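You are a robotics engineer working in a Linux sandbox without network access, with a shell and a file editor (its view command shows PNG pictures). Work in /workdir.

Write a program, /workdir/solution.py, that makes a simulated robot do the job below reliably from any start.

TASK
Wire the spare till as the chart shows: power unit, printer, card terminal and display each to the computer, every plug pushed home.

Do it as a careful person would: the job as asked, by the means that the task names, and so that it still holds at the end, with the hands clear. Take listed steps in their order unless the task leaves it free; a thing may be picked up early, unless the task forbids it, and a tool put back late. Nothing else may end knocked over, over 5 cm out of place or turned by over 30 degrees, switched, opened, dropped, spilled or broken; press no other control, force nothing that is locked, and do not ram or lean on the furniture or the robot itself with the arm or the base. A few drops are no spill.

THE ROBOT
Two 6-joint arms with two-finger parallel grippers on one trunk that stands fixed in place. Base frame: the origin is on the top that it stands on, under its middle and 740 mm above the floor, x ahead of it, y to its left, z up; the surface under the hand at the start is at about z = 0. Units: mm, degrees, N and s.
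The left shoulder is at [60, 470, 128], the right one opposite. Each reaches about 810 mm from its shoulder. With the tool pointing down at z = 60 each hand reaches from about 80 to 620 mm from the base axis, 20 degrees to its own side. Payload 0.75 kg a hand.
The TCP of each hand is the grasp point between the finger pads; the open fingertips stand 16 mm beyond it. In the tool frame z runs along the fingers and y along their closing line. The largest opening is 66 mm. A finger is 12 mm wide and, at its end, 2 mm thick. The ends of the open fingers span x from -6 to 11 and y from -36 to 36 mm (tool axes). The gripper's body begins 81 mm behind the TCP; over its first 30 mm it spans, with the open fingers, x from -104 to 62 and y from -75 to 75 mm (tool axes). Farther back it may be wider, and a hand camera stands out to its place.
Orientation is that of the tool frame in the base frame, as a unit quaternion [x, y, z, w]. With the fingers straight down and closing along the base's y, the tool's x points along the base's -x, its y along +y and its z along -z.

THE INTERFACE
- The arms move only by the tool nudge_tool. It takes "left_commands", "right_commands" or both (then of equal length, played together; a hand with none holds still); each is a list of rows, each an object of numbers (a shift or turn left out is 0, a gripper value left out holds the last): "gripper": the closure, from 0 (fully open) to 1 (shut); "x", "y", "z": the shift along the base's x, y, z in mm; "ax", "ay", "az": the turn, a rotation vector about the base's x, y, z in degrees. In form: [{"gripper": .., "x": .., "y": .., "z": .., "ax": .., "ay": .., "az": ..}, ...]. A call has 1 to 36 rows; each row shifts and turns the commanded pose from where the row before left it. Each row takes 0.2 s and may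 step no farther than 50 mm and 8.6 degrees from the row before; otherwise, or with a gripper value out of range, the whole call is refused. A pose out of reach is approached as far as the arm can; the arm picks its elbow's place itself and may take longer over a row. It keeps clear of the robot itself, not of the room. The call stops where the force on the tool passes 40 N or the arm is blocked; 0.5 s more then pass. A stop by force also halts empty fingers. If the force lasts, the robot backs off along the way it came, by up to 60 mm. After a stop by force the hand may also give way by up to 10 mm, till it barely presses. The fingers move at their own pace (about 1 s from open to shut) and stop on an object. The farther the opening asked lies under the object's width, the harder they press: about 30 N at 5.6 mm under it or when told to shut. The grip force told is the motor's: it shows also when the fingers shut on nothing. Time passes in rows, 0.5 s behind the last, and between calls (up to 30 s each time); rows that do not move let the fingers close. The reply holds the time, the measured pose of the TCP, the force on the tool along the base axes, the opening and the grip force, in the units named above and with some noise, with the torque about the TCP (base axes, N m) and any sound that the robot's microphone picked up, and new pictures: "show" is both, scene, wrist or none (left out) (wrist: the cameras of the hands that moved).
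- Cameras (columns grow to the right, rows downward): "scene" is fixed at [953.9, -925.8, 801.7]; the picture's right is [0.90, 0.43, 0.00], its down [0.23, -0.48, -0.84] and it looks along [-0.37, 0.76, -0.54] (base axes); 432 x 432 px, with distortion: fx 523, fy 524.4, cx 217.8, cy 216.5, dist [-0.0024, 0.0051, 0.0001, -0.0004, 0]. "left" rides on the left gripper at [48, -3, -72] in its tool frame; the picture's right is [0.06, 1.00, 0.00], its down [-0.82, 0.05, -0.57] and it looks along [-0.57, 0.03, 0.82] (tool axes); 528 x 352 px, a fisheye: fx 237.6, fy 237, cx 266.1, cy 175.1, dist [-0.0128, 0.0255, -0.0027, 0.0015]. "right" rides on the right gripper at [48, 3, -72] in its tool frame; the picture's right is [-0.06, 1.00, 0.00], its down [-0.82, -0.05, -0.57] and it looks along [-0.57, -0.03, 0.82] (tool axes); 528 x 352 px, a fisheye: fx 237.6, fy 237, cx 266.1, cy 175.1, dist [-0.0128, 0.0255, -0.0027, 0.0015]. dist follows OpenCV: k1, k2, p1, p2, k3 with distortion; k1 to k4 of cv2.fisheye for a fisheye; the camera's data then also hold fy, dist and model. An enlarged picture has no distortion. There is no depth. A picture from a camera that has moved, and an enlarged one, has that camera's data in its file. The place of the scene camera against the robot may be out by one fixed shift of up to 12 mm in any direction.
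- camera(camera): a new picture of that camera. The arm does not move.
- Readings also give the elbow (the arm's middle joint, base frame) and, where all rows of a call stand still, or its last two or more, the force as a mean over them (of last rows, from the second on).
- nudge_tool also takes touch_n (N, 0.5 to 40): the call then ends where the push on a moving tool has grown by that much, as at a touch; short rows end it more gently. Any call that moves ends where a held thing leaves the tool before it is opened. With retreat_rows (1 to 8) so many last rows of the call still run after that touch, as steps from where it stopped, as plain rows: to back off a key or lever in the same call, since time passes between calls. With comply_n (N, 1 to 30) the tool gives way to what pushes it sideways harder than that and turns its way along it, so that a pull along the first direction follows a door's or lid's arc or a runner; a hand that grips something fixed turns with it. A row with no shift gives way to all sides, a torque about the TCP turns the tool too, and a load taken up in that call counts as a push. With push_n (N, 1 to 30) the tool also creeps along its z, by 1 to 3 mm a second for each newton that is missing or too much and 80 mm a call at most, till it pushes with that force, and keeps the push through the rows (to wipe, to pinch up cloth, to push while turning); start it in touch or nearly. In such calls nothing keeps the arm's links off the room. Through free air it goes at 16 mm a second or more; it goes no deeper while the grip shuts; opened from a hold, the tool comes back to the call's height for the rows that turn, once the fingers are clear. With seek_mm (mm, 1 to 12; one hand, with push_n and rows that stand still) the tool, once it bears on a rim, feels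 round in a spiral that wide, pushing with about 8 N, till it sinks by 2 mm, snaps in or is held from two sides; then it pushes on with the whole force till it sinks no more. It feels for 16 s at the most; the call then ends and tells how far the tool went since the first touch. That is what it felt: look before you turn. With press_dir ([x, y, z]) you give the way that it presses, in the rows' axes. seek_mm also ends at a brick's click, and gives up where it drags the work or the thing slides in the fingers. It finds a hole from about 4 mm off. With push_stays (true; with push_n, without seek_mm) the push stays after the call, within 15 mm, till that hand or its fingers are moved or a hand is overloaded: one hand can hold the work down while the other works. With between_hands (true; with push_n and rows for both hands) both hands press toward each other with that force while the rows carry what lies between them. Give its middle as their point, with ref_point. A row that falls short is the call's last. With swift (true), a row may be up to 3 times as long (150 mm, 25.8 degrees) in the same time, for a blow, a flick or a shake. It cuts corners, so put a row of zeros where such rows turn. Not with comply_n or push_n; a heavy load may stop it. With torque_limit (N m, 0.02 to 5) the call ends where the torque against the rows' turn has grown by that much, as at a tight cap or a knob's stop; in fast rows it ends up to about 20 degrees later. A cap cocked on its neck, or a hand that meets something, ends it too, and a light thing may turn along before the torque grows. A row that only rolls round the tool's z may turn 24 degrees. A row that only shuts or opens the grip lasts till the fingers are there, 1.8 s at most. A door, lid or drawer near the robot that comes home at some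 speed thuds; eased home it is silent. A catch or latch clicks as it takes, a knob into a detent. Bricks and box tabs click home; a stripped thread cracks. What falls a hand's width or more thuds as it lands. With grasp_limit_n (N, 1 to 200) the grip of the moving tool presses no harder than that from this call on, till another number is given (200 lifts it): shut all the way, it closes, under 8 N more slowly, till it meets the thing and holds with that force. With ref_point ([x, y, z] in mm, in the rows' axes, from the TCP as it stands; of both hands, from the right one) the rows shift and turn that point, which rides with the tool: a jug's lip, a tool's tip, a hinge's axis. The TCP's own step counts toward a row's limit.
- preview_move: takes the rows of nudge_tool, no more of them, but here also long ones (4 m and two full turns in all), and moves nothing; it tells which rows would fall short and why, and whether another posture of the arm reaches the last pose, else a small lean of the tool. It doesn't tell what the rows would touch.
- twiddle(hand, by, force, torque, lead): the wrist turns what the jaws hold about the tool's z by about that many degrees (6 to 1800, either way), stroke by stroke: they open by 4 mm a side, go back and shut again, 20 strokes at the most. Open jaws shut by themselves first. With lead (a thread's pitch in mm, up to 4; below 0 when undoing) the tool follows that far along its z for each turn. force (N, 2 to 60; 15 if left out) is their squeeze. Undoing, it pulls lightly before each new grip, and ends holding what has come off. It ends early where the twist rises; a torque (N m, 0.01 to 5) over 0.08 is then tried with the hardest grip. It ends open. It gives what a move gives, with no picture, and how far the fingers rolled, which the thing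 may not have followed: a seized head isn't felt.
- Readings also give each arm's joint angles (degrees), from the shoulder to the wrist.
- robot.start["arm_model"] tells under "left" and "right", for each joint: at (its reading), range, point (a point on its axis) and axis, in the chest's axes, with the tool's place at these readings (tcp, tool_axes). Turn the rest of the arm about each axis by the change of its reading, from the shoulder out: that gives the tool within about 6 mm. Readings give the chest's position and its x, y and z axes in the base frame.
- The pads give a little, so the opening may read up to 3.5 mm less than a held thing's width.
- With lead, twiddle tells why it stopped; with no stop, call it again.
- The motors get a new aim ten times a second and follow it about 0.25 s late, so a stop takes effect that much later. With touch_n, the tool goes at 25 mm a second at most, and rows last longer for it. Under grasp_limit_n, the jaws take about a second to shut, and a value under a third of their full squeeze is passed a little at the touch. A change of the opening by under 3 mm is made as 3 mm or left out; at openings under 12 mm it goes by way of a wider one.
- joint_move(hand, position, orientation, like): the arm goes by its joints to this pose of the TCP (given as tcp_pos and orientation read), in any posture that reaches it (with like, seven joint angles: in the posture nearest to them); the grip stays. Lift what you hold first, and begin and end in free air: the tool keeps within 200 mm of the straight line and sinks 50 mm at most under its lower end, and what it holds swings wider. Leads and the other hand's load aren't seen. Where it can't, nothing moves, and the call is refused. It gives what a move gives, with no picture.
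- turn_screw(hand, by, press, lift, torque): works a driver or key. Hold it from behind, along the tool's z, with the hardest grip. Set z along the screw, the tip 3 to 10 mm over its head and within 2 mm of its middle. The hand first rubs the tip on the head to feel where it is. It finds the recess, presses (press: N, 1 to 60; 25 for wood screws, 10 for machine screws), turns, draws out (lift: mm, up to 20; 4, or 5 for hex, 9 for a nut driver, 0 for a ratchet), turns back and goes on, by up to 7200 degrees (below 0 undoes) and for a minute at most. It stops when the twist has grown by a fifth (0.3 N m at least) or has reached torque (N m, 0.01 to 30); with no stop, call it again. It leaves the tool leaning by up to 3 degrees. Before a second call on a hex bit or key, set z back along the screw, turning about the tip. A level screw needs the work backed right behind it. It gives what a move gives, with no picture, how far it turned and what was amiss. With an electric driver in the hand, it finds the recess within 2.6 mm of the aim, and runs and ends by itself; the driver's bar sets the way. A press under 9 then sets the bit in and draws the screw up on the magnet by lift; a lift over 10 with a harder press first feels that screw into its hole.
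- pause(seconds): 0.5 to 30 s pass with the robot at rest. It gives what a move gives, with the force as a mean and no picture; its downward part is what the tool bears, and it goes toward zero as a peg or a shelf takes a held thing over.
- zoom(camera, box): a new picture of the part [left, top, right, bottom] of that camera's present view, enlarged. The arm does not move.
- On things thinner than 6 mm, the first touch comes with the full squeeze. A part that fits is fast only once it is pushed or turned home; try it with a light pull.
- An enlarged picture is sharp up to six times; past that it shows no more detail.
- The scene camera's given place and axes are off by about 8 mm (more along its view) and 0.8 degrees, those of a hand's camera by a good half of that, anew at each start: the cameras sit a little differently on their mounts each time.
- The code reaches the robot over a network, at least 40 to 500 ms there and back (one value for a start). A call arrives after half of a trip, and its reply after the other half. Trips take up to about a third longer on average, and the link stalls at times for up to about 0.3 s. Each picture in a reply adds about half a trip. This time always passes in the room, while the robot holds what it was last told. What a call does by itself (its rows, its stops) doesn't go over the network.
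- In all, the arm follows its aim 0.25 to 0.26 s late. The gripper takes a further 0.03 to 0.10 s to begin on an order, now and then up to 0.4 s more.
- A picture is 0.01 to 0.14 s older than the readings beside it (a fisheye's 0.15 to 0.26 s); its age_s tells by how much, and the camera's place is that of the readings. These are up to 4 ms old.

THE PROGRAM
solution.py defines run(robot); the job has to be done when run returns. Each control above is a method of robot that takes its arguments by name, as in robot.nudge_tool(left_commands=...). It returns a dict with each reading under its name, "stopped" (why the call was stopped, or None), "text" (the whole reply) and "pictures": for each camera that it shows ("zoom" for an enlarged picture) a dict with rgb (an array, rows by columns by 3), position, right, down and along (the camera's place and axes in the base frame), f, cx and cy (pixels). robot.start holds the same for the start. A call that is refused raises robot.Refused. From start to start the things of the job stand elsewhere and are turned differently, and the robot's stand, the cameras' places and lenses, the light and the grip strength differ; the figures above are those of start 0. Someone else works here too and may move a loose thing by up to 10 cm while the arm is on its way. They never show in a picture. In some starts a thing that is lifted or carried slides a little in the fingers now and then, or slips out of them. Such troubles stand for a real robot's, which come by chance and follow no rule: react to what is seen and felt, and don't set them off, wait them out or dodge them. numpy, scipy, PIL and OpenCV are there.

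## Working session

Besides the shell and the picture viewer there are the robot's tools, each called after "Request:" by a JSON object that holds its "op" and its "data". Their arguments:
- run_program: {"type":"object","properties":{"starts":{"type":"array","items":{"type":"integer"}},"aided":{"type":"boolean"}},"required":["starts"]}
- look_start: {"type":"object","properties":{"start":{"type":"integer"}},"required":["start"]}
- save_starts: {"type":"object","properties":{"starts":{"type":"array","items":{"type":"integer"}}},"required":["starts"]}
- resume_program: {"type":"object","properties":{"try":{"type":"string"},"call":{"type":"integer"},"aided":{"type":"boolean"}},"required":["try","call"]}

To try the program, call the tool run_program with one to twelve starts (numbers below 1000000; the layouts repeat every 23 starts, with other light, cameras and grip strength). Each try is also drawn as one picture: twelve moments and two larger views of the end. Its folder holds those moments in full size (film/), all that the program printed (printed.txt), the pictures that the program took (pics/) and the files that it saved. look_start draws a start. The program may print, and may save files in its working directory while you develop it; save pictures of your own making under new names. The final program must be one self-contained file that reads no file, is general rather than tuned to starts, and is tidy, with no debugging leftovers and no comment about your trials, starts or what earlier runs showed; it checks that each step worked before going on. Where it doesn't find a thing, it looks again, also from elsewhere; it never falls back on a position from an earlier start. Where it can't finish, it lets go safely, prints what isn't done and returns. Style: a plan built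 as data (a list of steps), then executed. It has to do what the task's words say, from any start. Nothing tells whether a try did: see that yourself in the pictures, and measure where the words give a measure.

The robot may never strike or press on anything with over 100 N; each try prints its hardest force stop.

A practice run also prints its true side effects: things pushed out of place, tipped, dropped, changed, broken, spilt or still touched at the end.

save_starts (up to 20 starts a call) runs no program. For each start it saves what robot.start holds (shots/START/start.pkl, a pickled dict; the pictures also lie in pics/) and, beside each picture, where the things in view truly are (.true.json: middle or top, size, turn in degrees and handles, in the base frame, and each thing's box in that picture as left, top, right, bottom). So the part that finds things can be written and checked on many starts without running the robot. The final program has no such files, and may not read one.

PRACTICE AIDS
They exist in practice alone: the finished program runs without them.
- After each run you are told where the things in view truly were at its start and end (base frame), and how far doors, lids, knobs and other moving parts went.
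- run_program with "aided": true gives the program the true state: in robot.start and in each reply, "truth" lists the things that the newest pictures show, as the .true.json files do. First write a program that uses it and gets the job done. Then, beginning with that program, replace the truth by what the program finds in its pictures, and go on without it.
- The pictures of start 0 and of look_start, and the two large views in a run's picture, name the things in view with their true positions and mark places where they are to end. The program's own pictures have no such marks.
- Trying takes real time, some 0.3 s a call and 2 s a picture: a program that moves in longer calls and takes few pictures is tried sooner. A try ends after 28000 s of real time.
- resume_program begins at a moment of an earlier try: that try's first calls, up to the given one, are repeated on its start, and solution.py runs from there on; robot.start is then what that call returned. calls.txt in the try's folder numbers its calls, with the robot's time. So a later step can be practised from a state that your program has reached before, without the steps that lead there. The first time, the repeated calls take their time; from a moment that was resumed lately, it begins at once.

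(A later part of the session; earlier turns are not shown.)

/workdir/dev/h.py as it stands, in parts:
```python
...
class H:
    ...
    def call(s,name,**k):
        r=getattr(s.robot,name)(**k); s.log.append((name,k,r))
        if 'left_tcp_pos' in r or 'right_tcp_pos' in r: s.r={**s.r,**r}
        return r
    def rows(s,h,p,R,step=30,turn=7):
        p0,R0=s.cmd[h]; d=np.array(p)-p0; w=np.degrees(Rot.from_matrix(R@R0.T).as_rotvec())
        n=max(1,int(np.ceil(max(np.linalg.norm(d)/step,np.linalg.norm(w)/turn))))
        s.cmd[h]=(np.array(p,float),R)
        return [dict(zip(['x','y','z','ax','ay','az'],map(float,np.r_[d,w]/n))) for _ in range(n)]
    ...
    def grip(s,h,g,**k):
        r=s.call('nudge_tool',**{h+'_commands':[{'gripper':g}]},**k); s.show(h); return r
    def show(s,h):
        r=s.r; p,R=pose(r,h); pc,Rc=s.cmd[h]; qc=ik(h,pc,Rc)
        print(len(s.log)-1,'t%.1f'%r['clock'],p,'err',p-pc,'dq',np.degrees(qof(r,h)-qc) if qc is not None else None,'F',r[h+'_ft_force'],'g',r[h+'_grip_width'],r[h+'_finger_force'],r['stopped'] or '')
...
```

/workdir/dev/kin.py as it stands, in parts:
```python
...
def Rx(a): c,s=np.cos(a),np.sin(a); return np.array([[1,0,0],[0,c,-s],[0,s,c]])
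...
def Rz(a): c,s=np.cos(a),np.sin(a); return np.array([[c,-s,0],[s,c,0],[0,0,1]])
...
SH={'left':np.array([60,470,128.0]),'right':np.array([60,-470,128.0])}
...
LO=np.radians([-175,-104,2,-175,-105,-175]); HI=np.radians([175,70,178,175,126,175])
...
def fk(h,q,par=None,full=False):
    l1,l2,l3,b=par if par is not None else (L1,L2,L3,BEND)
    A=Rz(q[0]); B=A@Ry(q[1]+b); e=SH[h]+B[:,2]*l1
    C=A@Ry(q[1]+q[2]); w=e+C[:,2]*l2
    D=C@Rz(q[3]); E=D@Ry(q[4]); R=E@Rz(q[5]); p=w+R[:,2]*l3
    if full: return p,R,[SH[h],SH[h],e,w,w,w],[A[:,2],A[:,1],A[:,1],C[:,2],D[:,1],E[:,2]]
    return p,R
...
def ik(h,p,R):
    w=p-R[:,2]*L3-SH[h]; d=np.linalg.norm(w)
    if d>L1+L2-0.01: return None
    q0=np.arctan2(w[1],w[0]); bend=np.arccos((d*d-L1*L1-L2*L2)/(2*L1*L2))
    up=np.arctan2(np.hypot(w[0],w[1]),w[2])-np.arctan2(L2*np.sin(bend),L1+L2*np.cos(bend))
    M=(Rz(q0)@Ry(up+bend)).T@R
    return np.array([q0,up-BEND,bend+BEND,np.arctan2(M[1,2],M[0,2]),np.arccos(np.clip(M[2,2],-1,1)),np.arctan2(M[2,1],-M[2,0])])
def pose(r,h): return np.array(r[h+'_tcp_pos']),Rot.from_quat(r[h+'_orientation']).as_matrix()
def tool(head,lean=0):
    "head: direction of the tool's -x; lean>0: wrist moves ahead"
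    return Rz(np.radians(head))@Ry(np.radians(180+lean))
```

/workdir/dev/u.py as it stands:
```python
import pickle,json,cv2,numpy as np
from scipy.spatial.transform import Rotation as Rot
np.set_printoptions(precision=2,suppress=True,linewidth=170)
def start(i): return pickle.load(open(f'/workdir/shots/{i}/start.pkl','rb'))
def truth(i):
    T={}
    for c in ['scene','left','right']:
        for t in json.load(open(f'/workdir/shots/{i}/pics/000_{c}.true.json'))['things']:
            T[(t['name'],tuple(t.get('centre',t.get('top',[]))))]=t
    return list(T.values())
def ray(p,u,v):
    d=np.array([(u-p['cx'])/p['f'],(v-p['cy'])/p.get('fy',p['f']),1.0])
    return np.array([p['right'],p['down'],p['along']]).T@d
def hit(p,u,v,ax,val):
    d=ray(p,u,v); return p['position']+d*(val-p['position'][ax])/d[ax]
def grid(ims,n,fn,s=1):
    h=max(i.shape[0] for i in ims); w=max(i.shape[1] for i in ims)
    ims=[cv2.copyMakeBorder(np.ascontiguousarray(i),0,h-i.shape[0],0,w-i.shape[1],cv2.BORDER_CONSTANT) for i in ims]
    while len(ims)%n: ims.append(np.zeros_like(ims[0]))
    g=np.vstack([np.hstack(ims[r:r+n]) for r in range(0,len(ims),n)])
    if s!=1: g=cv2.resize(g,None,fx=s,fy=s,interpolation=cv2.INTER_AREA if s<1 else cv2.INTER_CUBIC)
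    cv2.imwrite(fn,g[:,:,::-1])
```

View /workdir/v/a.png

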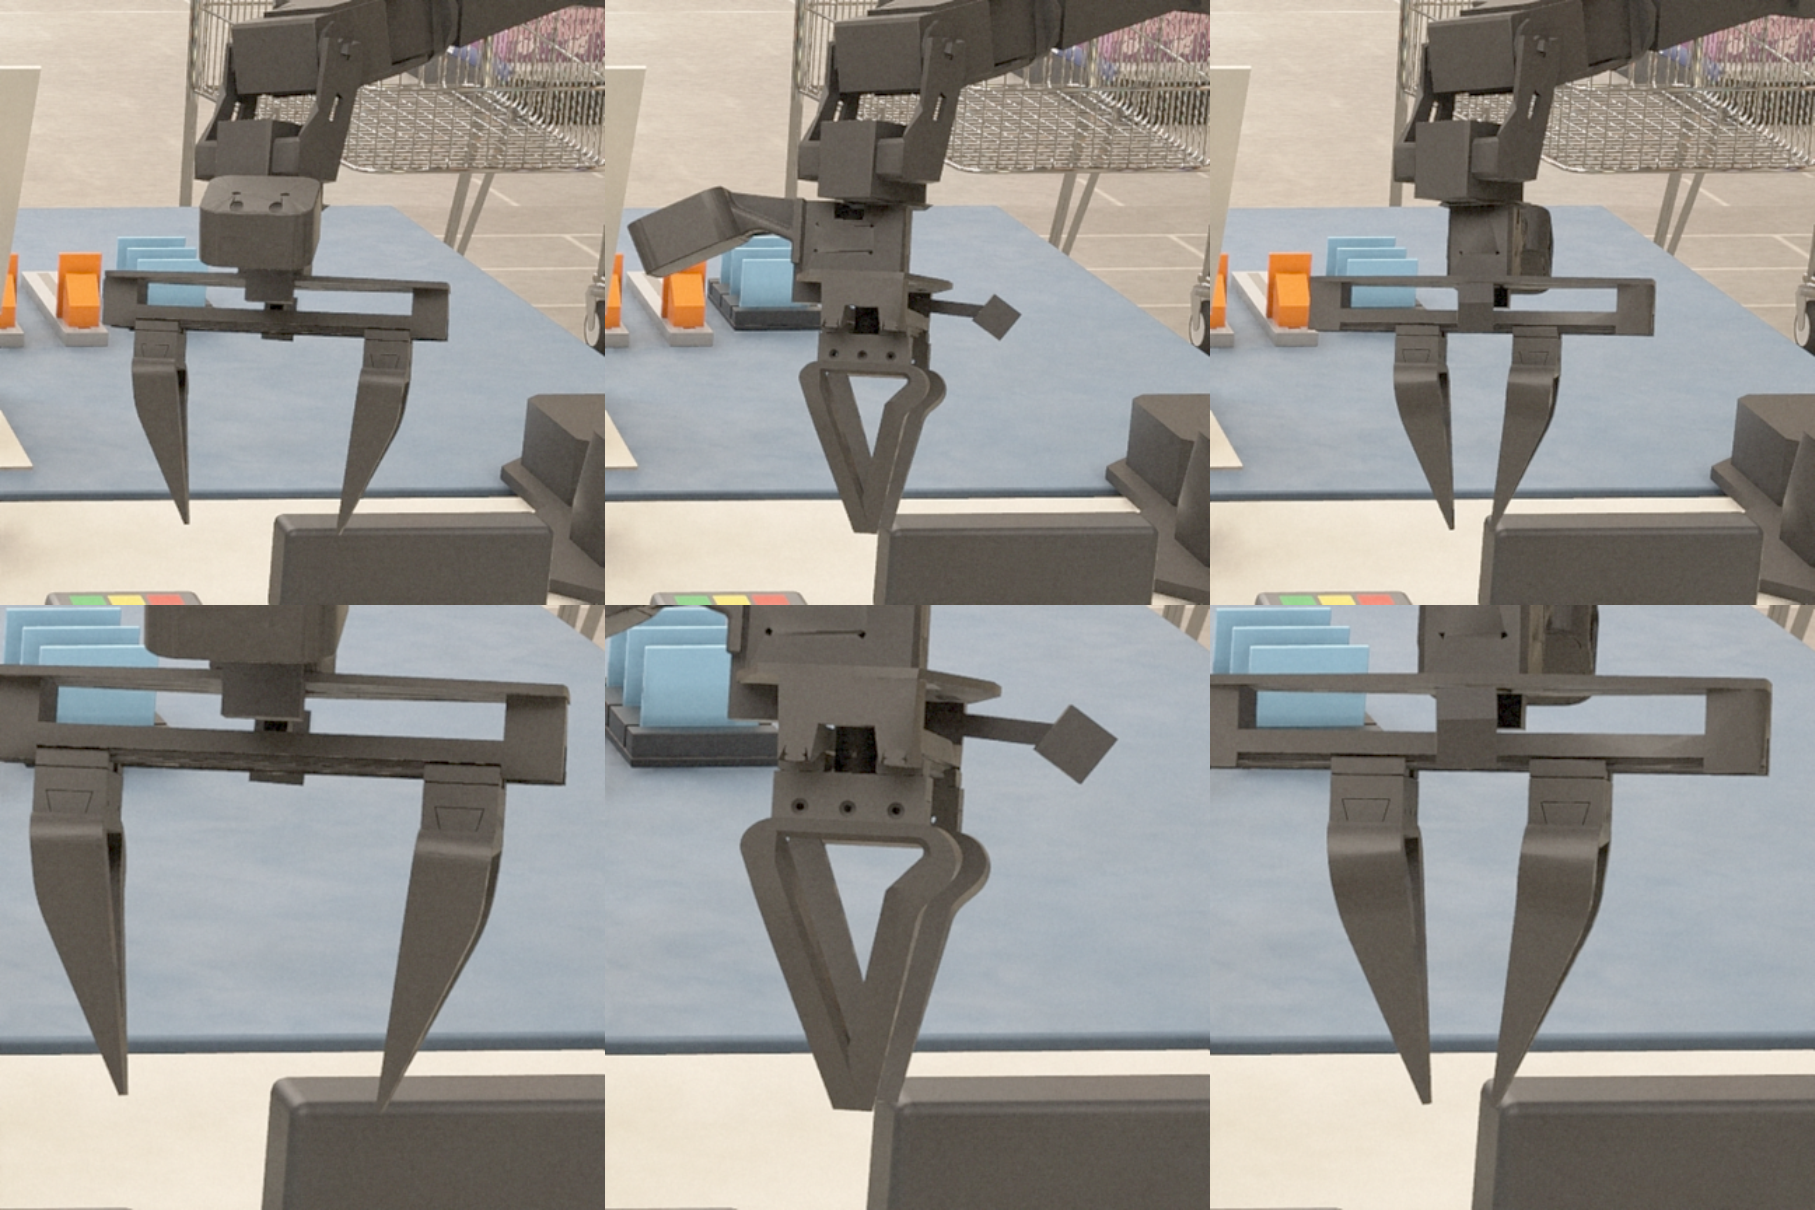

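```bash
cd /workdir && cat >> dev/h.py <<'EOF'
def jgo(s,targets,**k):
    "joint-space move of one or both hands"
    q0={h:ik(h,*s.cmd[h]) for h in targets}
    n=1
    while True:
        ok=True; rows={}
        for h,q in targets.items():
            P=[s.cmd[h]]+[fk(h,q0[h]+(q-q0[h])*t) for t in np.linspace(0,1,n+1)[1:]]
            D=np.array([np.r_[b[0]-a[0],np.degrees(Rot.from_matrix(b[1]@a[1].T).as_rotvec())] for a,b in zip(P,P[1:])])
            ok&=np.linalg.norm(D[:,:3],axis=1).max()<40 and np.linalg.norm(D[:,3:],axis=1).max()<8
            rows[h]=[dict(zip(['x','y','z','ax','ay','az'],map(float,d))) for d in D]+[{'x':0}]*3
        if ok: break
        n+=1
    for h,q in targets.items(): s.cmd[h]=fk(h,q)
    for a in range(0,n+3,36):
        r=s.call('nudge_tool',**{h+'_commands':rows[h][a:a+36] for h in rows},**(k if a+36>=n+3 else {}))
    for h in targets: s.show(h)
    s.log[-1][1]['q']=dict(targets)
    return r
def park(h): return np.radians([45 if h=='left' else -45,-12,95,0,95,0])
EOF
cat > solution.py <<'EOF'
import sys; sys.path.insert(0,'/workdir/dev')
from h import *
LAY={169:{-50:(415,0)},150:{80:(430,-57),-180:(391,-54)},142:{-141:(404,-65)},173:{-184:(427,-125)},127:{-69:(409,-28)},176:{-150:(434,-43)},140:{-137:(355,-50)},174:{-137:(418,-66)},135:{-19:(421,-48)},472:{43:(177,-50)},168:{-125:(426,-50),-184:(441,-83)},149:{76:(425,-48)},154:{30:(372,-45)},148:{-89:(401,12)},139:{6:(352,34)},184:{61:(435,-48)},146:{-140:(385,-6)},191:{-36:(416,-153)},83:{-176:(418,-102)},213:{13:(380,-50)},158:{-108:(426,-35)}}
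@wrap
def run(s):
    ch=[t for t in s.r['truth'] if 'chart' in t['name']][0]
    fx,yc=LAY[int(ch['centre'][0])][int(ch['centre'][1])]; sg=1 if fx>300 else -1
    jgo(s,{h:park(h) for h in SH},show='scene')
    for j in range(4):
        for i in range(4): s.call('zoom',camera='scene',box=[108*i,108*j,108*i+108,108*j+108])
    rng=np.random.default_rng(int(fx))
    a=np.radians(ch['yaw']); C=np.array(ch['centre'][:2])+np.outer(np.linspace(-215,215,30),[np.cos(a),np.sin(a)])
    for h in SH:
        Q=[]
        for it in range(20000):
            p=np.array([fx+sg*rng.uniform(85,170 if sg>0 else 110),yc+rng.uniform(-330,300),rng.uniform(95,150)])
            q=ik(h,p,Rx(rng.uniform(-.25,.25))@tool((180 if sg>0 else 0)+rng.uniform(-70,70),rng.uniform(-15,15)))
            if q is None or (q<LO+.1).any() or (q>HI-.1).any() or q[2]<np.radians(32): continue
            if sg>0 and q[5]*(1 if h=='right' else -1)>0: continue
            if sg<0 and abs(p[1])<60: continue
            v=C-SH[h][:2]; side=(np.cos(q[0])*v[:,1]-np.sin(q[0])*v[:,0])*(1 if h=='right' else -1)
            if sg>0 and side.min()<50: continue
            Q.append(q)
            if len(Q)==10: break
        Q.sort(key=lambda q:abs(q[0]))
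        p,R=fk(h,Q[0]); up=ik(h,SH[h]*[1,1,0]+Rz(Q[0][0])@[330,0,260],tool(0)); up[5]=Q[0][5]
        jgo(s,{h:up})
        for q in Q: jgo(s,{h:q},show='wrist')
        for g in (0.0,0.4,0.75):
            s.grip(h,g); s.call('zoom',camera=h,box=[146,20,386,260])
        s.grip(h,0)
        jgo(s,{h:Q[0]}); jgo(s,{h:up}); jgo(s,{h:park(h)})
EOF
```

```text
(no output)
```

Request:
{"op": "run_program", "data": {"starts": [23,24,25,26,27,28,29,30,31,32,33,34], "aided": true}}

```text
start 23: the program ran to its end; ended at 101 s after 59 calls; force stops 0; side effects: none; picture: runs/009_start23/film.png
truly, at the start (base frame, mm): red lead middle [473.0, 280.0, 3.0]; red plug middle [504.0, 152.0, 6.0], turned -177.0 degrees; red plug middle [456.0, 149.0, 6.0], turned -177.0 degrees; blue lead middle [555.0, 243.0, 3.0]; blue plug middle [614.0, 124.0, 6.0], turned -164.0 degrees; blue plug middle [567.0, 111.0, 6.0], turned -164.0 degrees; yellow lead middle [526.0, -241.0, 3.0]; yellow plug middle [531.0, -108.0, 6.0], turned 8.0 degrees; yellow plug middle [484.0, -114.0, 6.0], turned 8.0 degrees; green lead middle [575.0, -120.0, 3.0]; green plug middle [563.0, 11.0, 6.0], turned 13.0 degrees; green plug middle [517.0, 0.0, 6.0], turned 13.0 degrees; wiring chart middle [169.0, -50.0, 210.0], turned 86.0 degrees
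truly, at the end (base frame, mm): red lead middle [473.0, 280.0, 3.0]; red plug middle [504.0, 152.0, 6.0], turned -177.0 degrees; red plug middle [456.0, 149.0, 6.0], turned -177.0 degrees; blue lead middle [555.0, 243.0, 3.0]; blue plug middle [614.0, 124.0, 6.0], turned -164.0 degrees; blue plug middle [567.0, 111.0, 6.0], turned -164.0 degrees; yellow lead middle [526.0, -241.0, 3.0]; yellow plug middle [531.0, -108.0, 6.0], turned 8.0 degrees; yellow plug middle [484.0, -114.0, 6.0], turned 8.0 degrees; green lead middle [575.0, -120.0, 3.0]; green plug middle [563.0, 11.0, 6.0], turned 13.0 degrees; green plug middle [517.0, 0.0, 6.0], turned 13.0 degrees

start 24: the program ran to its end; ended at 94 s after 59 calls; force stops 0; side effects: none; picture: runs/009_start24/film.png
truly, at the start (base frame, mm): red lead middle [458.0, 217.0, 3.0]; red plug middle [515.0, 109.0, 6.0], turned -147.0 degrees; red plug middle [475.0, 82.0, 6.0], turned -147.0 degrees; blue lead middle [642.0, 111.0, 3.0]; blue plug middle [617.0, -18.0, 6.0], turned 158.0 degrees; blue plug middle [572.0, -1.0, 6.0], turned 158.0 degrees; yellow lead middle [554.0, -330.0, 4.0]; yellow plug middle [526.0, -197.0, 6.0], turned 20.0 degrees; yellow plug middle [483.0, -219.0, 6.0], turned 20.0 degrees; green lead middle [586.0, -346.0, 3.0]; green plug middle [626.0, -220.0, 6.0], turned -7.0 degrees; green plug middle [579.0, -214.0, 6.0], turned -5.0 degrees; wiring chart middle [150.0, 80.0, 210.0], turned 92.0 degrees
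truly, at the end (base frame, mm): red lead middle [458.0, 217.0, 3.0]; red plug middle [515.0, 109.0, 6.0], turned -147.0 degrees; red plug middle [475.0, 82.0, 6.0], turned -147.0 degrees; blue lead middle [642.0, 111.0, 3.0]; blue plug middle [617.0, -18.0, 6.0], turned 158.0 degrees; blue plug middle [572.0, -1.0, 6.0], turned 158.0 degrees; yellow lead middle [554.0, -330.0, 4.0]; yellow plug middle [526.0, -197.0, 6.0], turned 20.0 degrees; yellow plug middle [483.0, -219.0, 6.0], turned 20.0 degrees; green lead middle [586.0, -346.0, 3.0]; green plug middle [626.0, -220.0, 6.0], turned -7.0 degrees; green plug middle [579.0, -214.0, 6.0], turned -5.0 degrees

start 25: the program ran to its end; ended at 115 s after 59 calls; force stops 0; side effects: none; picture: runs/009_start25/film.png
truly, at the start (base frame, mm): red lead middle [548.0, 146.0, 4.0]; red plug middle [523.0, 16.0, 6.0], turned 158.0 degrees; red plug middle [478.0, 34.0, 6.0], turned 159.0 degrees; blue lead middle [562.0, 225.0, 3.0]; blue plug middle [639.0, 128.0, 6.0], turned -163.0 degrees; blue plug middle [584.0, 84.0, 6.0], turned -160.0 degrees; yellow lead middle [461.0, -224.0, 3.0]; yellow plug middle [515.0, -111.0, 6.0], turned -30.0 degrees; yellow plug middle [474.0, -88.0, 6.0], turned -30.0 degrees; green lead middle [571.0, -316.0, 3.0]; green plug middle [610.0, -189.0, 6.0], turned -6.0 degrees; green plug middle [562.0, -184.0, 6.0], turned -6.0 degrees; wiring chart middle [142.0, -141.0, 210.0], turned 89.0 degrees
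truly, at the end (base frame, mm): red lead middle [548.0, 146.0, 4.0]; red plug middle [523.0, 16.0, 6.0], turned 158.0 degrees; red plug middle [478.0, 34.0, 6.0], turned 159.0 degrees; blue lead middle [562.0, 225.0, 3.0]; blue plug middle [639.0, 128.0, 6.0], turned -163.0 degrees; blue plug middle [584.0, 84.0, 6.0], turned -160.0 degrees; yellow lead middle [461.0, -224.0, 3.0]; yellow plug middle [515.0, -111.0, 6.0], turned -30.0 degrees; yellow plug middle [474.0, -88.0, 6.0], turned -30.0 degrees; green lead middle [571.0, -316.0, 3.0]; green plug middle [610.0, -189.0, 6.0], turned -6.0 degrees; green plug middle [562.0, -184.0, 6.0], turned -6.0 degrees

start 26: the program ran to its end; ended at 103 s after 59 calls; force stops 0; side effects: none; picture: runs/009_start26/film.png
truly, at the start (base frame, mm): red lead middle [459.0, 30.0, 3.0]; red plug middle [511.0, -83.0, 6.0], turned -153.0 degrees; red plug middle [468.0, -105.0, 6.0], turned -153.0 degrees; blue lead middle [600.0, 164.0, 3.0]; blue plug middle [626.0, 34.0, 6.0], turned -179.0 degrees; blue plug middle [578.0, 33.0, 6.0], turned -179.0 degrees; yellow lead middle [475.0, -337.0, 4.0]; yellow plug middle [499.0, -207.0, 6.0], turned -5.0 degrees; yellow plug middle [452.0, -205.0, 6.0], turned 0.0 degrees; green lead middle [545.0, -327.0, 4.0]; green plug middle [619.0, -219.0, 6.0], turned -26.0 degrees; green plug middle [578.0, -198.0, 6.0], turned -19.0 degrees; wiring chart middle [173.0, -184.0, 210.0], turned 77.0 degrees
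truly, at the end (base frame, mm): red lead middle [459.0, 30.0, 3.0]; red plug middle [511.0, -83.0, 6.0], turned -153.0 degrees; red plug middle [468.0, -105.0, 6.0], turned -153.0 degrees; blue lead middle [600.0, 164.0, 3.0]; blue plug middle [626.0, 34.0, 6.0], turned -179.0 degrees; blue plug middle [578.0, 33.0, 6.0], turned -179.0 degrees; yellow lead middle [475.0, -337.0, 4.0]; yellow plug middle [499.0, -207.0, 6.0], turned -5.0 degrees; yellow plug middle [452.0, -205.0, 6.0], turned 0.0 degrees; green lead middle [545.0, -327.0, 4.0]; green plug middle [619.0, -219.0, 6.0], turned -26.0 degrees; green plug middle [578.0, -198.0, 6.0], turned -19.0 degrees

start 27: the program ran to its end; ended at 98 s after 59 calls; force stops 0; side effects: none; picture: runs/009_start27/film.png
truly, at the start (base frame, mm): red lead middle [465.0, 233.0, 3.0]; red plug middle [519.0, 116.0, 6.0], turned -160.0 degrees; red plug middle [474.0, 100.0, 6.0], turned -160.0 degrees; blue lead middle [564.0, 105.0, 3.0]; blue plug middle [623.0, -11.0, 6.0], turned -159.0 degrees; blue plug middle [578.0, -28.0, 6.0], turned -159.0 degrees; yellow lead middle [470.0, -319.0, 3.0]; yellow plug middle [535.0, -208.0, 6.0], turned -29.0 degrees; yellow plug middle [493.0, -184.0, 6.0], turned -29.0 degrees; green lead middle [616.0, -306.0, 3.0]; green plug middle [636.0, -176.0, 6.0], turned 2.0 degrees; green plug middle [588.0, -177.0, 6.0], turned 2.0 degrees; wiring chart middle [127.0, -69.0, 210.0], turned 92.0 degrees
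truly, at the end (base frame, mm): red lead middle [465.0, 233.0, 3.0]; red plug middle [519.0, 116.0, 6.0], turned -160.0 degrees; red plug middle [474.0, 100.0, 6.0], turned -160.0 degrees; blue lead middle [564.0, 105.0, 3.0]; blue plug middle [623.0, -11.0, 6.0], turned -159.0 degrees; blue plug middle [578.0, -28.0, 6.0], turned -159.0 degrees; yellow lead middle [470.0, -319.0, 3.0]; yellow plug middle [535.0, -208.0, 6.0], turned -29.0 degrees; yellow plug middle [493.0, -184.0, 6.0], turned -29.0 degrees; green lead middle [616.0, -306.0, 3.0]; green plug middle [636.0, -176.0, 6.0], turned 2.0 degrees; green plug middle [588.0, -177.0, 6.0], turned 2.0 degrees

start 28: the program ran to its end; ended at 99 s after 59 calls; force stops 0; side effects: none; picture: runs/009_start28/film.png
truly, at the start (base frame, mm): red lead middle [483.0, 240.0, 3.0]; red plug middle [512.0, 111.0, 6.0], turned -178.0 degrees; red plug middle [464.0, 109.0, 6.0], turned -178.0 degrees; blue lead middle [596.0, 166.0, 3.0]; blue plug middle [619.0, 36.0, 6.0], turned 180.0 degrees; blue plug middle [571.0, 36.0, 6.0], turned 180.0 degrees; yellow lead middle [457.0, -311.0, 3.0]; yellow plug middle [502.0, -194.0, 6.0], turned -25.0 degrees; yellow plug middle [459.0, -173.0, 6.0], turned -25.0 degrees; green lead middle [578.0, -170.0, 3.0]; green plug middle [559.0, -39.0, 6.0], turned 19.0 degrees; green plug middle [514.0, -55.0, 6.0], turned 19.0 degrees; wiring chart middle [176.0, -150.0, 210.0], turned 84.0 degrees
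truly, at the end (base frame, mm): red lead middle [483.0, 240.0, 3.0]; red plug middle [512.0, 111.0, 6.0], turned -178.0 degrees; red plug middle [464.0, 109.0, 6.0], turned -178.0 degrees; blue lead middle [596.0, 166.0, 3.0]; blue plug middle [619.0, 36.0, 6.0], turned 180.0 degrees; blue plug middle [571.0, 36.0, 6.0], turned 180.0 degrees; yellow lead middle [457.0, -311.0, 3.0]; yellow plug middle [502.0, -194.0, 6.0], turned -25.0 degrees; yellow plug middle [459.0, -173.0, 6.0], turned -25.0 degrees; green lead middle [578.0, -170.0, 3.0]; green plug middle [559.0, -39.0, 6.0], turned 19.0 degrees; green plug middle [514.0, -55.0, 6.0], turned 19.0 degrees

start 29: the program ran to its end; ended at 110 s after 59 calls; force stops 0; side effects: none; picture: runs/009_start29/film.png
truly, at the start (base frame, mm): red lead middle [465.0, 224.0, 3.0]; red plug middle [478.0, 93.0, 6.0], turned 175.0 degrees; red plug middle [430.0, 97.0, 6.0], turned 175.0 degrees; blue lead middle [497.0, 66.0, 3.0]; blue plug middle [452.0, 21.0, 6.0], turned -152.0 degrees; blue plug middle [410.0, -2.0, 6.0], turned -152.0 degrees; yellow lead middle [464.0, -264.0, 3.0]; yellow plug middle [454.0, -131.0, 6.0], turned 15.0 degrees; yellow plug middle [408.0, -142.0, 6.0], turned 14.0 degrees; green lead middle [422.0, -360.0, 4.0]; green plug middle [470.0, -242.0, 6.0], turned -1.0 degrees; green plug middle [402.0, -221.0, 6.0], turned 0.0 degrees; wiring chart middle [140.0, -137.0, 210.0], turned 96.0 degrees
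truly, at the end (base frame, mm): red lead middle [465.0, 224.0, 3.0]; red plug middle [478.0, 93.0, 6.0], turned 175.0 degrees; red plug middle [430.0, 97.0, 6.0], turned 175.0 degrees; blue lead middle [497.0, 66.0, 3.0]; blue plug middle [452.0, 21.0, 6.0], turned -152.0 degrees; blue plug middle [410.0, -2.0, 6.0], turned -152.0 degrees; yellow lead middle [464.0, -264.0, 3.0]; yellow plug middle [454.0, -131.0, 6.0], turned 15.0 degrees; yellow plug middle [408.0, -142.0, 6.0], turned 14.0 degrees; green lead middle [422.0, -360.0, 4.0]; green plug middle [470.0, -242.0, 6.0], turned -1.0 degrees; green plug middle [402.0, -221.0, 6.0], turned 0.0 degrees

start 30: the program ran to its end; ended at 109 s after 59 calls; force stops 0; side effects: none; picture: runs/009_start30/film.png
truly, at the start (base frame, mm): red lead middle [518.0, 170.0, 3.0]; red plug middle [517.0, 38.0, 6.0], turned 169.0 degrees; red plug middle [470.0, 47.0, 6.0], turned 169.0 degrees; blue lead middle [640.0, 242.0, 3.0]; blue plug middle [625.0, 111.0, 6.0], turned 163.0 degrees; blue plug middle [579.0, 125.0, 6.0], turned 163.0 degrees; yellow lead middle [488.0, -302.0, 3.0]; yellow plug middle [531.0, -175.0, 6.0], turned -8.0 degrees; yellow plug middle [483.0, -168.0, 6.0], turned -8.0 degrees; green lead middle [572.0, -192.0, 3.0]; green plug middle [620.0, -71.0, 6.0], turned -16.0 degrees; green plug middle [574.0, -58.0, 6.0], turned -16.0 degrees; wiring chart middle [174.0, -137.0, 210.0], turned 97.0 degrees
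truly, at the end (base frame, mm): red lead middle [518.0, 170.0, 3.0]; red plug middle [517.0, 38.0, 6.0], turned 169.0 degrees; red plug middle [470.0, 47.0, 6.0], turned 169.0 degrees; blue lead middle [640.0, 242.0, 3.0]; blue plug middle [625.0, 111.0, 6.0], turned 163.0 degrees; blue plug middle [579.0, 125.0, 6.0], turned 163.0 degrees; yellow lead middle [488.0, -302.0, 3.0]; yellow plug middle [531.0, -175.0, 6.0], turned -8.0 degrees; yellow plug middle [483.0, -168.0, 6.0], turned -8.0 degrees; green lead middle [572.0, -192.0, 3.0]; green plug middle [620.0, -71.0, 6.0], turned -16.0 degrees; green plug middle [574.0, -58.0, 6.0], turned -16.0 degrees

start 31: the program ran to its end; ended at 99 s after 59 calls; force stops 0; side effects: none; picture: runs/009_start31/film.png
truly, at the start (base frame, mm): red lead middle [572.0, 209.0, 3.0]; red plug middle [518.0, 92.0, 6.0], turned 151.0 degrees; red plug middle [479.0, 113.0, 6.0], turned 144.0 degrees; blue lead middle [639.0, 193.0, 4.0]; blue plug middle [629.0, 61.0, 6.0], turned 167.0 degrees; blue plug middle [582.0, 74.0, 6.0], turned 164.0 degrees; yellow lead middle [553.0, -314.0, 3.0]; yellow plug middle [541.0, -181.0, 6.0], turned 16.0 degrees; yellow plug middle [495.0, -194.0, 6.0], turned 16.0 degrees; green lead middle [519.0, -186.0, 4.0]; green plug middle [583.0, -71.0, 6.0], turned -16.0 degrees; green plug middle [537.0, -58.0, 6.0], turned -16.0 degrees; wiring chart middle [135.0, -19.0, 210.0], turned 88.0 degrees
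truly, at the end (base frame, mm): red lead middle [572.0, 209.0, 3.0]; red plug middle [518.0, 92.0, 6.0], turned 151.0 degrees; red plug middle [479.0, 113.0, 6.0], turned 144.0 degrees; blue lead middle [639.0, 193.0, 4.0]; blue plug middle [629.0, 61.0, 6.0], turned 167.0 degrees; blue plug middle [582.0, 74.0, 6.0], turned 164.0 degrees; yellow lead middle [553.0, -314.0, 3.0]; yellow plug middle [541.0, -181.0, 6.0], turned 16.0 degrees; yellow plug middle [495.0, -194.0, 6.0], turned 16.0 degrees; green lead middle [519.0, -186.0, 4.0]; green plug middle [583.0, -71.0, 6.0], turned -16.0 degrees; green plug middle [537.0, -58.0, 6.0], turned -16.0 degrees

start 32: the program ran to its end; ended at 127 s after 59 calls; force stops 0; side effects: none; picture: runs/009_start32/film.png
truly, at the start (base frame, mm): red lead middle [115.0, -237.0, 3.0]; red plug middle [91.0, -107.0, 6.0], turned 0.0 degrees; red plug middle [139.0, -107.0, 6.0], turned 0.0 degrees; blue lead middle [29.0, -233.0, 3.0]; blue plug middle [5.0, -104.0, 6.0], turned 0.0 degrees; blue plug middle [53.0, -104.0, 6.0], turned 0.0 degrees; yellow lead middle [146.0, 227.0, 3.0]; yellow plug middle [105.0, 108.0, 6.0], turned 157.0 degrees; yellow plug middle [150.0, 89.0, 6.0], turned 157.0 degrees; green lead middle [-17.0, 244.0, 3.0]; green plug middle [-31.0, 113.0, 6.0], turned -175.0 degrees; green plug middle [17.0, 117.0, 6.0], turned -175.0 degrees; wiring chart middle [472.0, 43.0, 210.0], turned -88.0 degrees
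truly, at the end (base frame, mm): red lead middle [115.0, -237.0, 3.0]; red plug middle [91.0, -107.0, 6.0], turned 0.0 degrees; red plug middle [139.0, -107.0, 6.0], turned 0.0 degrees; blue lead middle [29.0, -233.0, 3.0]; blue plug middle [5.0, -104.0, 6.0], turned 0.0 degrees; blue plug middle [53.0, -104.0, 6.0], turned 0.0 degrees; yellow lead middle [146.0, 227.0, 3.0]; yellow plug middle [105.0, 108.0, 6.0], turned 157.0 degrees; yellow plug middle [150.0, 89.0, 6.0], turned 157.0 degrees; green lead middle [-17.0, 244.0, 3.0]; green plug middle [-31.0, 113.0, 6.0], turned -175.0 degrees; green plug middle [17.0, 117.0, 6.0], turned -175.0 degrees

start 33: the program ran to its end; ended at 93 s after 59 calls; force stops 0; side effects: none; picture: runs/009_start33/film.png
truly, at the start (base frame, mm): red lead middle [509.0, 74.0, 3.0]; red plug middle [547.0, -52.0, 6.0], turned -174.0 degrees; red plug middle [499.0, -58.0, 6.0], turned -174.0 degrees; blue lead middle [589.0, 242.0, 3.0]; blue plug middle [630.0, 116.0, 6.0], turned -173.0 degrees; blue plug middle [582.0, 110.0, 6.0], turned -173.0 degrees; yellow lead middle [497.0, -326.0, 3.0]; yellow plug middle [487.0, -193.0, 6.0], turned 15.0 degrees; yellow plug middle [440.0, -205.0, 6.0], turned 15.0 degrees; green lead middle [651.0, -328.0, 2.0]; green plug middle [623.0, -199.0, 6.0], turned 23.0 degrees; green plug middle [578.0, -218.0, 6.0], turned 23.0 degrees; wiring chart middle [168.0, -125.0, 210.0], turned 88.0 degrees
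truly, at the end (base frame, mm): red lead middle [509.0, 74.0, 3.0]; red plug middle [547.0, -52.0, 6.0], turned -174.0 degrees; red plug middle [499.0, -58.0, 6.0], turned -174.0 degrees; blue lead middle [589.0, 242.0, 3.0]; blue plug middle [630.0, 116.0, 6.0], turned -173.0 degrees; blue plug middle [582.0, 110.0, 6.0], turned -173.0 degrees; yellow lead middle [497.0, -326.0, 3.0]; yellow plug middle [487.0, -193.0, 6.0], turned 15.0 degrees; yellow plug middle [440.0, -205.0, 6.0], turned 15.0 degrees; green lead middle [651.0, -328.0, 2.0]; green plug middle [623.0, -199.0, 6.0], turned 23.0 degrees; green plug middle [578.0, -218.0, 6.0], turned 23.0 degrees

start 34: the program ran to its end; ended at 107 s after 59 calls; force stops 0; side effects: none; picture: runs/009_start34/film.png
truly, at the start (base frame, mm): red lead middle [522.0, 113.0, 3.0]; red plug middle [536.0, -18.0, 6.0], turned 176.0 degrees; red plug middle [488.0, -14.0, 6.0], turned 176.0 degrees; blue lead middle [638.0, 184.0, 3.0]; blue plug middle [634.0, 52.0, 6.0], turned 168.0 degrees; blue plug middle [587.0, 62.0, 6.0], turned 168.0 degrees; yellow lead middle [477.0, -321.0, 3.0]; yellow plug middle [535.0, -201.0, 6.0], turned -16.0 degrees; yellow plug middle [489.0, -188.0, 6.0], turned -16.0 degrees; green lead middle [620.0, -283.0, 3.0]; green plug middle [641.0, -152.0, 6.0], turned 2.0 degrees; green plug middle [593.0, -154.0, 6.0], turned 2.0 degrees; wiring chart middle [149.0, 76.0, 210.0], turned 95.0 degrees
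truly, at the end (base frame, mm): red lead middle [522.0, 113.0, 3.0]; red plug middle [536.0, -18.0, 6.0], turned 176.0 degrees; red plug middle [488.0, -14.0, 6.0], turned 176.0 degrees; blue lead middle [638.0, 184.0, 3.0]; blue plug middle [634.0, 52.0, 6.0], turned 168.0 degrees; blue plug middle [587.0, 62.0, 6.0], turned 168.0 degrees; yellow lead middle [477.0, -321.0, 3.0]; yellow plug middle [535.0, -201.0, 6.0], turned -16.0 degrees; yellow plug middle [489.0, -188.0, 6.0], turned -16.0 degrees; green lead middle [620.0, -283.0, 3.0]; green plug middle [641.0, -152.0, 6.0], turned 2.0 degrees; green plug middle [593.0, -154.0, 6.0], turned 2.0 degrees
```

```bash
cd /workdir/dev && grep -h -o "reach.*\|Refused.*" ../runs/009_*/printed.txt | head -3; cat > vis.py <<'EOF'
import cv2
import numpy as np
from scipy.spatial.transform import Rotation as Rot
COLOURS = ("red", "blue", "yellow", "green")

def frame(R=np.eye(3), p=(0, 0, 0)):
    T = np.eye(4)
    T[:3, :3], T[:3, 3] = R, p
    return T

def apply(T, P):
    return np.asarray(P, float) @ T[:3, :3].T + T[:3, 3]

def inverse(T):
    return frame(T[:3, :3].T, -T[:3, :3].T @ T[:3, 3])

def white_gains(rgb):
    px = rgb[::3, ::3].reshape(-1, 3).astype(float)
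    top = px.max(1)
    px = px[(top < 252) & (top > 60) & (px.min(1) > 0.6 * top)]
    px = px[px.sum(1) >= np.percentile(px.sum(1), 60)]
    mean = np.median(px / px.mean(1, keepdims=True), axis=0)
    return (1 / mean).astype(np.float32)

def colour_score(img, colour):
    r, g, b = img[..., 0], img[..., 1], img[..., 2]
    if colour == "red": d = r - g - 1.5 * np.maximum(g - b, 0) - np.maximum(b - g, 0)
    elif colour == "blue": d = np.minimum(b - r, 2 * (b - g))
    elif colour == "green": d = np.minimum(1.3 * (g - r), 1.5 * (g - b))
    else: d = np.minimum(r, g) - b - np.maximum(g - r, 0)
    return d / (np.maximum(np.maximum(r, g), b) + 30)

class View:
    def __init__(self, pic, gains=None):
        self.rgb = np.asarray(pic["rgb"])
        self.img = self.rgb.astype(np.float32) * (white_gains(self.rgb) if gains is None else gains)
        self.focal = np.array([pic["f"], pic.get("fy", pic["f"])], float)
        self.centre = np.array([pic["cx"], pic["cy"]]) - 0.5
        self.fisheye = np.array(pic["dist"], float) if pic.get("model") == "fisheye" else None
        axes = np.array([pic["right"], pic["down"], pic["along"]], float).T
        self.told = self.pose = frame(Rot.from_matrix(axes).as_matrix(), pic["position"])
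    def _warp(self, t):
        k, s = self.fisheye, t * t
        return 1 + s * (k[0] + s * (k[1] + s * (k[2] + s * k[3])))
    def pixels(self, C):
        if self.fisheye is None:
            return C[..., :2] / np.maximum(C[..., 2:], 1e-3) * self.focal + self.centre
        r = np.maximum(np.hypot(C[..., 0], C[..., 1]), 1e-9)
        t = np.arctan2(r, C[..., 2])
        return C[..., :2] * (t * self._warp(t) / r)[..., None] * self.focal + self.centre
    def rays(self, uv):
        xy = (np.asarray(uv, float) - self.centre) / self.focal
        d = np.maximum(np.linalg.norm(xy, axis=-1, keepdims=True), 1e-9)
        t = np.arctan(d)
        if self.fisheye is not None:
            for _ in range(8):
                t = d / self._warp(t)
        return np.concatenate([xy / d * np.sin(t), np.cos(t)], -1)
    def project(self, P):
        return self.pixels(apply(inverse(self.pose), P))
    def at_height(self, uv, z):
        d = self.rays(uv) @ self.pose[:3, :3].T
        return self.pose[:3, 3] + d * (z - self.pose[2, 3]) / np.minimum(d[..., 2:], -1e-3)
EOF
python3 -c "
from u import *; from vis import *
ims=[]
PAL=np.array([[255,0,0],[0,80,255],[255,230,0],[0,220,0]])
for s in (23,24,25,27,28,31,33,34):
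  L=pickle.load(open(f'../runs/009_start{s}/log.pkl','rb'))
  W=[(c,p) for n,k,r in L[2:] if n=='nudge_tool' for c,p in r['pictures'].items()]
  G={c:white_gains(p['rgb']) for c,p in L[0][2]['pictures'].items()}; print(s,G)
  c,p=W[5+s%2*12]; v=View(p,G[c])
  Z=[r['pictures']['zoom']['rgb'] for n,k,r in L[2:18]]; M=np.vstack([np.hstack(Z[i*4:i*4+4]) for i in range(4)])
  u=(View(L[0][2]['pictures']['scene']).project([480,-50,20])*4).astype(int); M=M[u[1]-176:u[1]+176,u[0]-264:u[0]+264]
  for rgb,img in((v.rgb,v.img),(M,M*G['scene'])):
    S=np.stack([colour_score(cv2.GaussianBlur(img,(0,0),.7),k) for k in COLOURS],-1)
    a=np.where(S.max(-1)>.28,1,np.where(S.max(-1)>.18,.35,0))
    ims+=[rgb,(PAL[S.argmax(-1)]*a[...,None]).astype(np.uint8)]
grid(ims,4,'../v/a.png',.7)
"
```

```text
23 {'scene': array([0.94, 0.99, 1.09], dtype=float32), 'right': array([0.94, 0.98, 1.09], dtype=float32), 'left': array([0.91, 0.99, 1.12], dtype=float32)}
24 {'scene': array([0.9 , 0.99, 1.14], dtype=float32), 'right': array([0.96, 0.99, 1.06], dtype=float32), 'left': array([0.96, 0.98, 1.07], dtype=float32)}
25 {'scene': array([0.91, 0.98, 1.15], dtype=float32), 'right': array([0.95, 0.99, 1.07], dtype=float32), 'left': array([0.93, 0.97, 1.12], dtype=float32)}
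27 {'scene': array([0.9 , 0.99, 1.15], dtype=float32), 'right': array([0.94, 0.99, 1.09], dtype=float32), 'left': array([0.9 , 0.99, 1.15], dtype=float32)}
28 {'scene': array([0.96, 1.  , 1.05], dtype=float32), 'right': array([0.94, 1.  , 1.07], dtype=float32), 'left': array([0.98, 0.99, 1.03], dtype=float32)}
31 {'scene': array([0.96, 0.98, 1.06], dtype=float32), 'right': array([0.83, 1.01, 1.23], dtype=float32), 'left': array([0.96, 0.98, 1.07], dtype=float32)}
33 {'scene': array([0.92, 0.98, 1.12], dtype=float32), 'right': array([0.89, 0.99, 1.16], dtype=float32), 'left': array([0.92, 0.98, 1.11], dtype=float32)}
34 {'scene': array([0.95, 0.98, 1.08], dtype=float32), 'right': array([0.92, 0.99, 1.11], dtype=float32), 'left': array([0.94, 0.98, 1.1 ], dtype=float32)}
```

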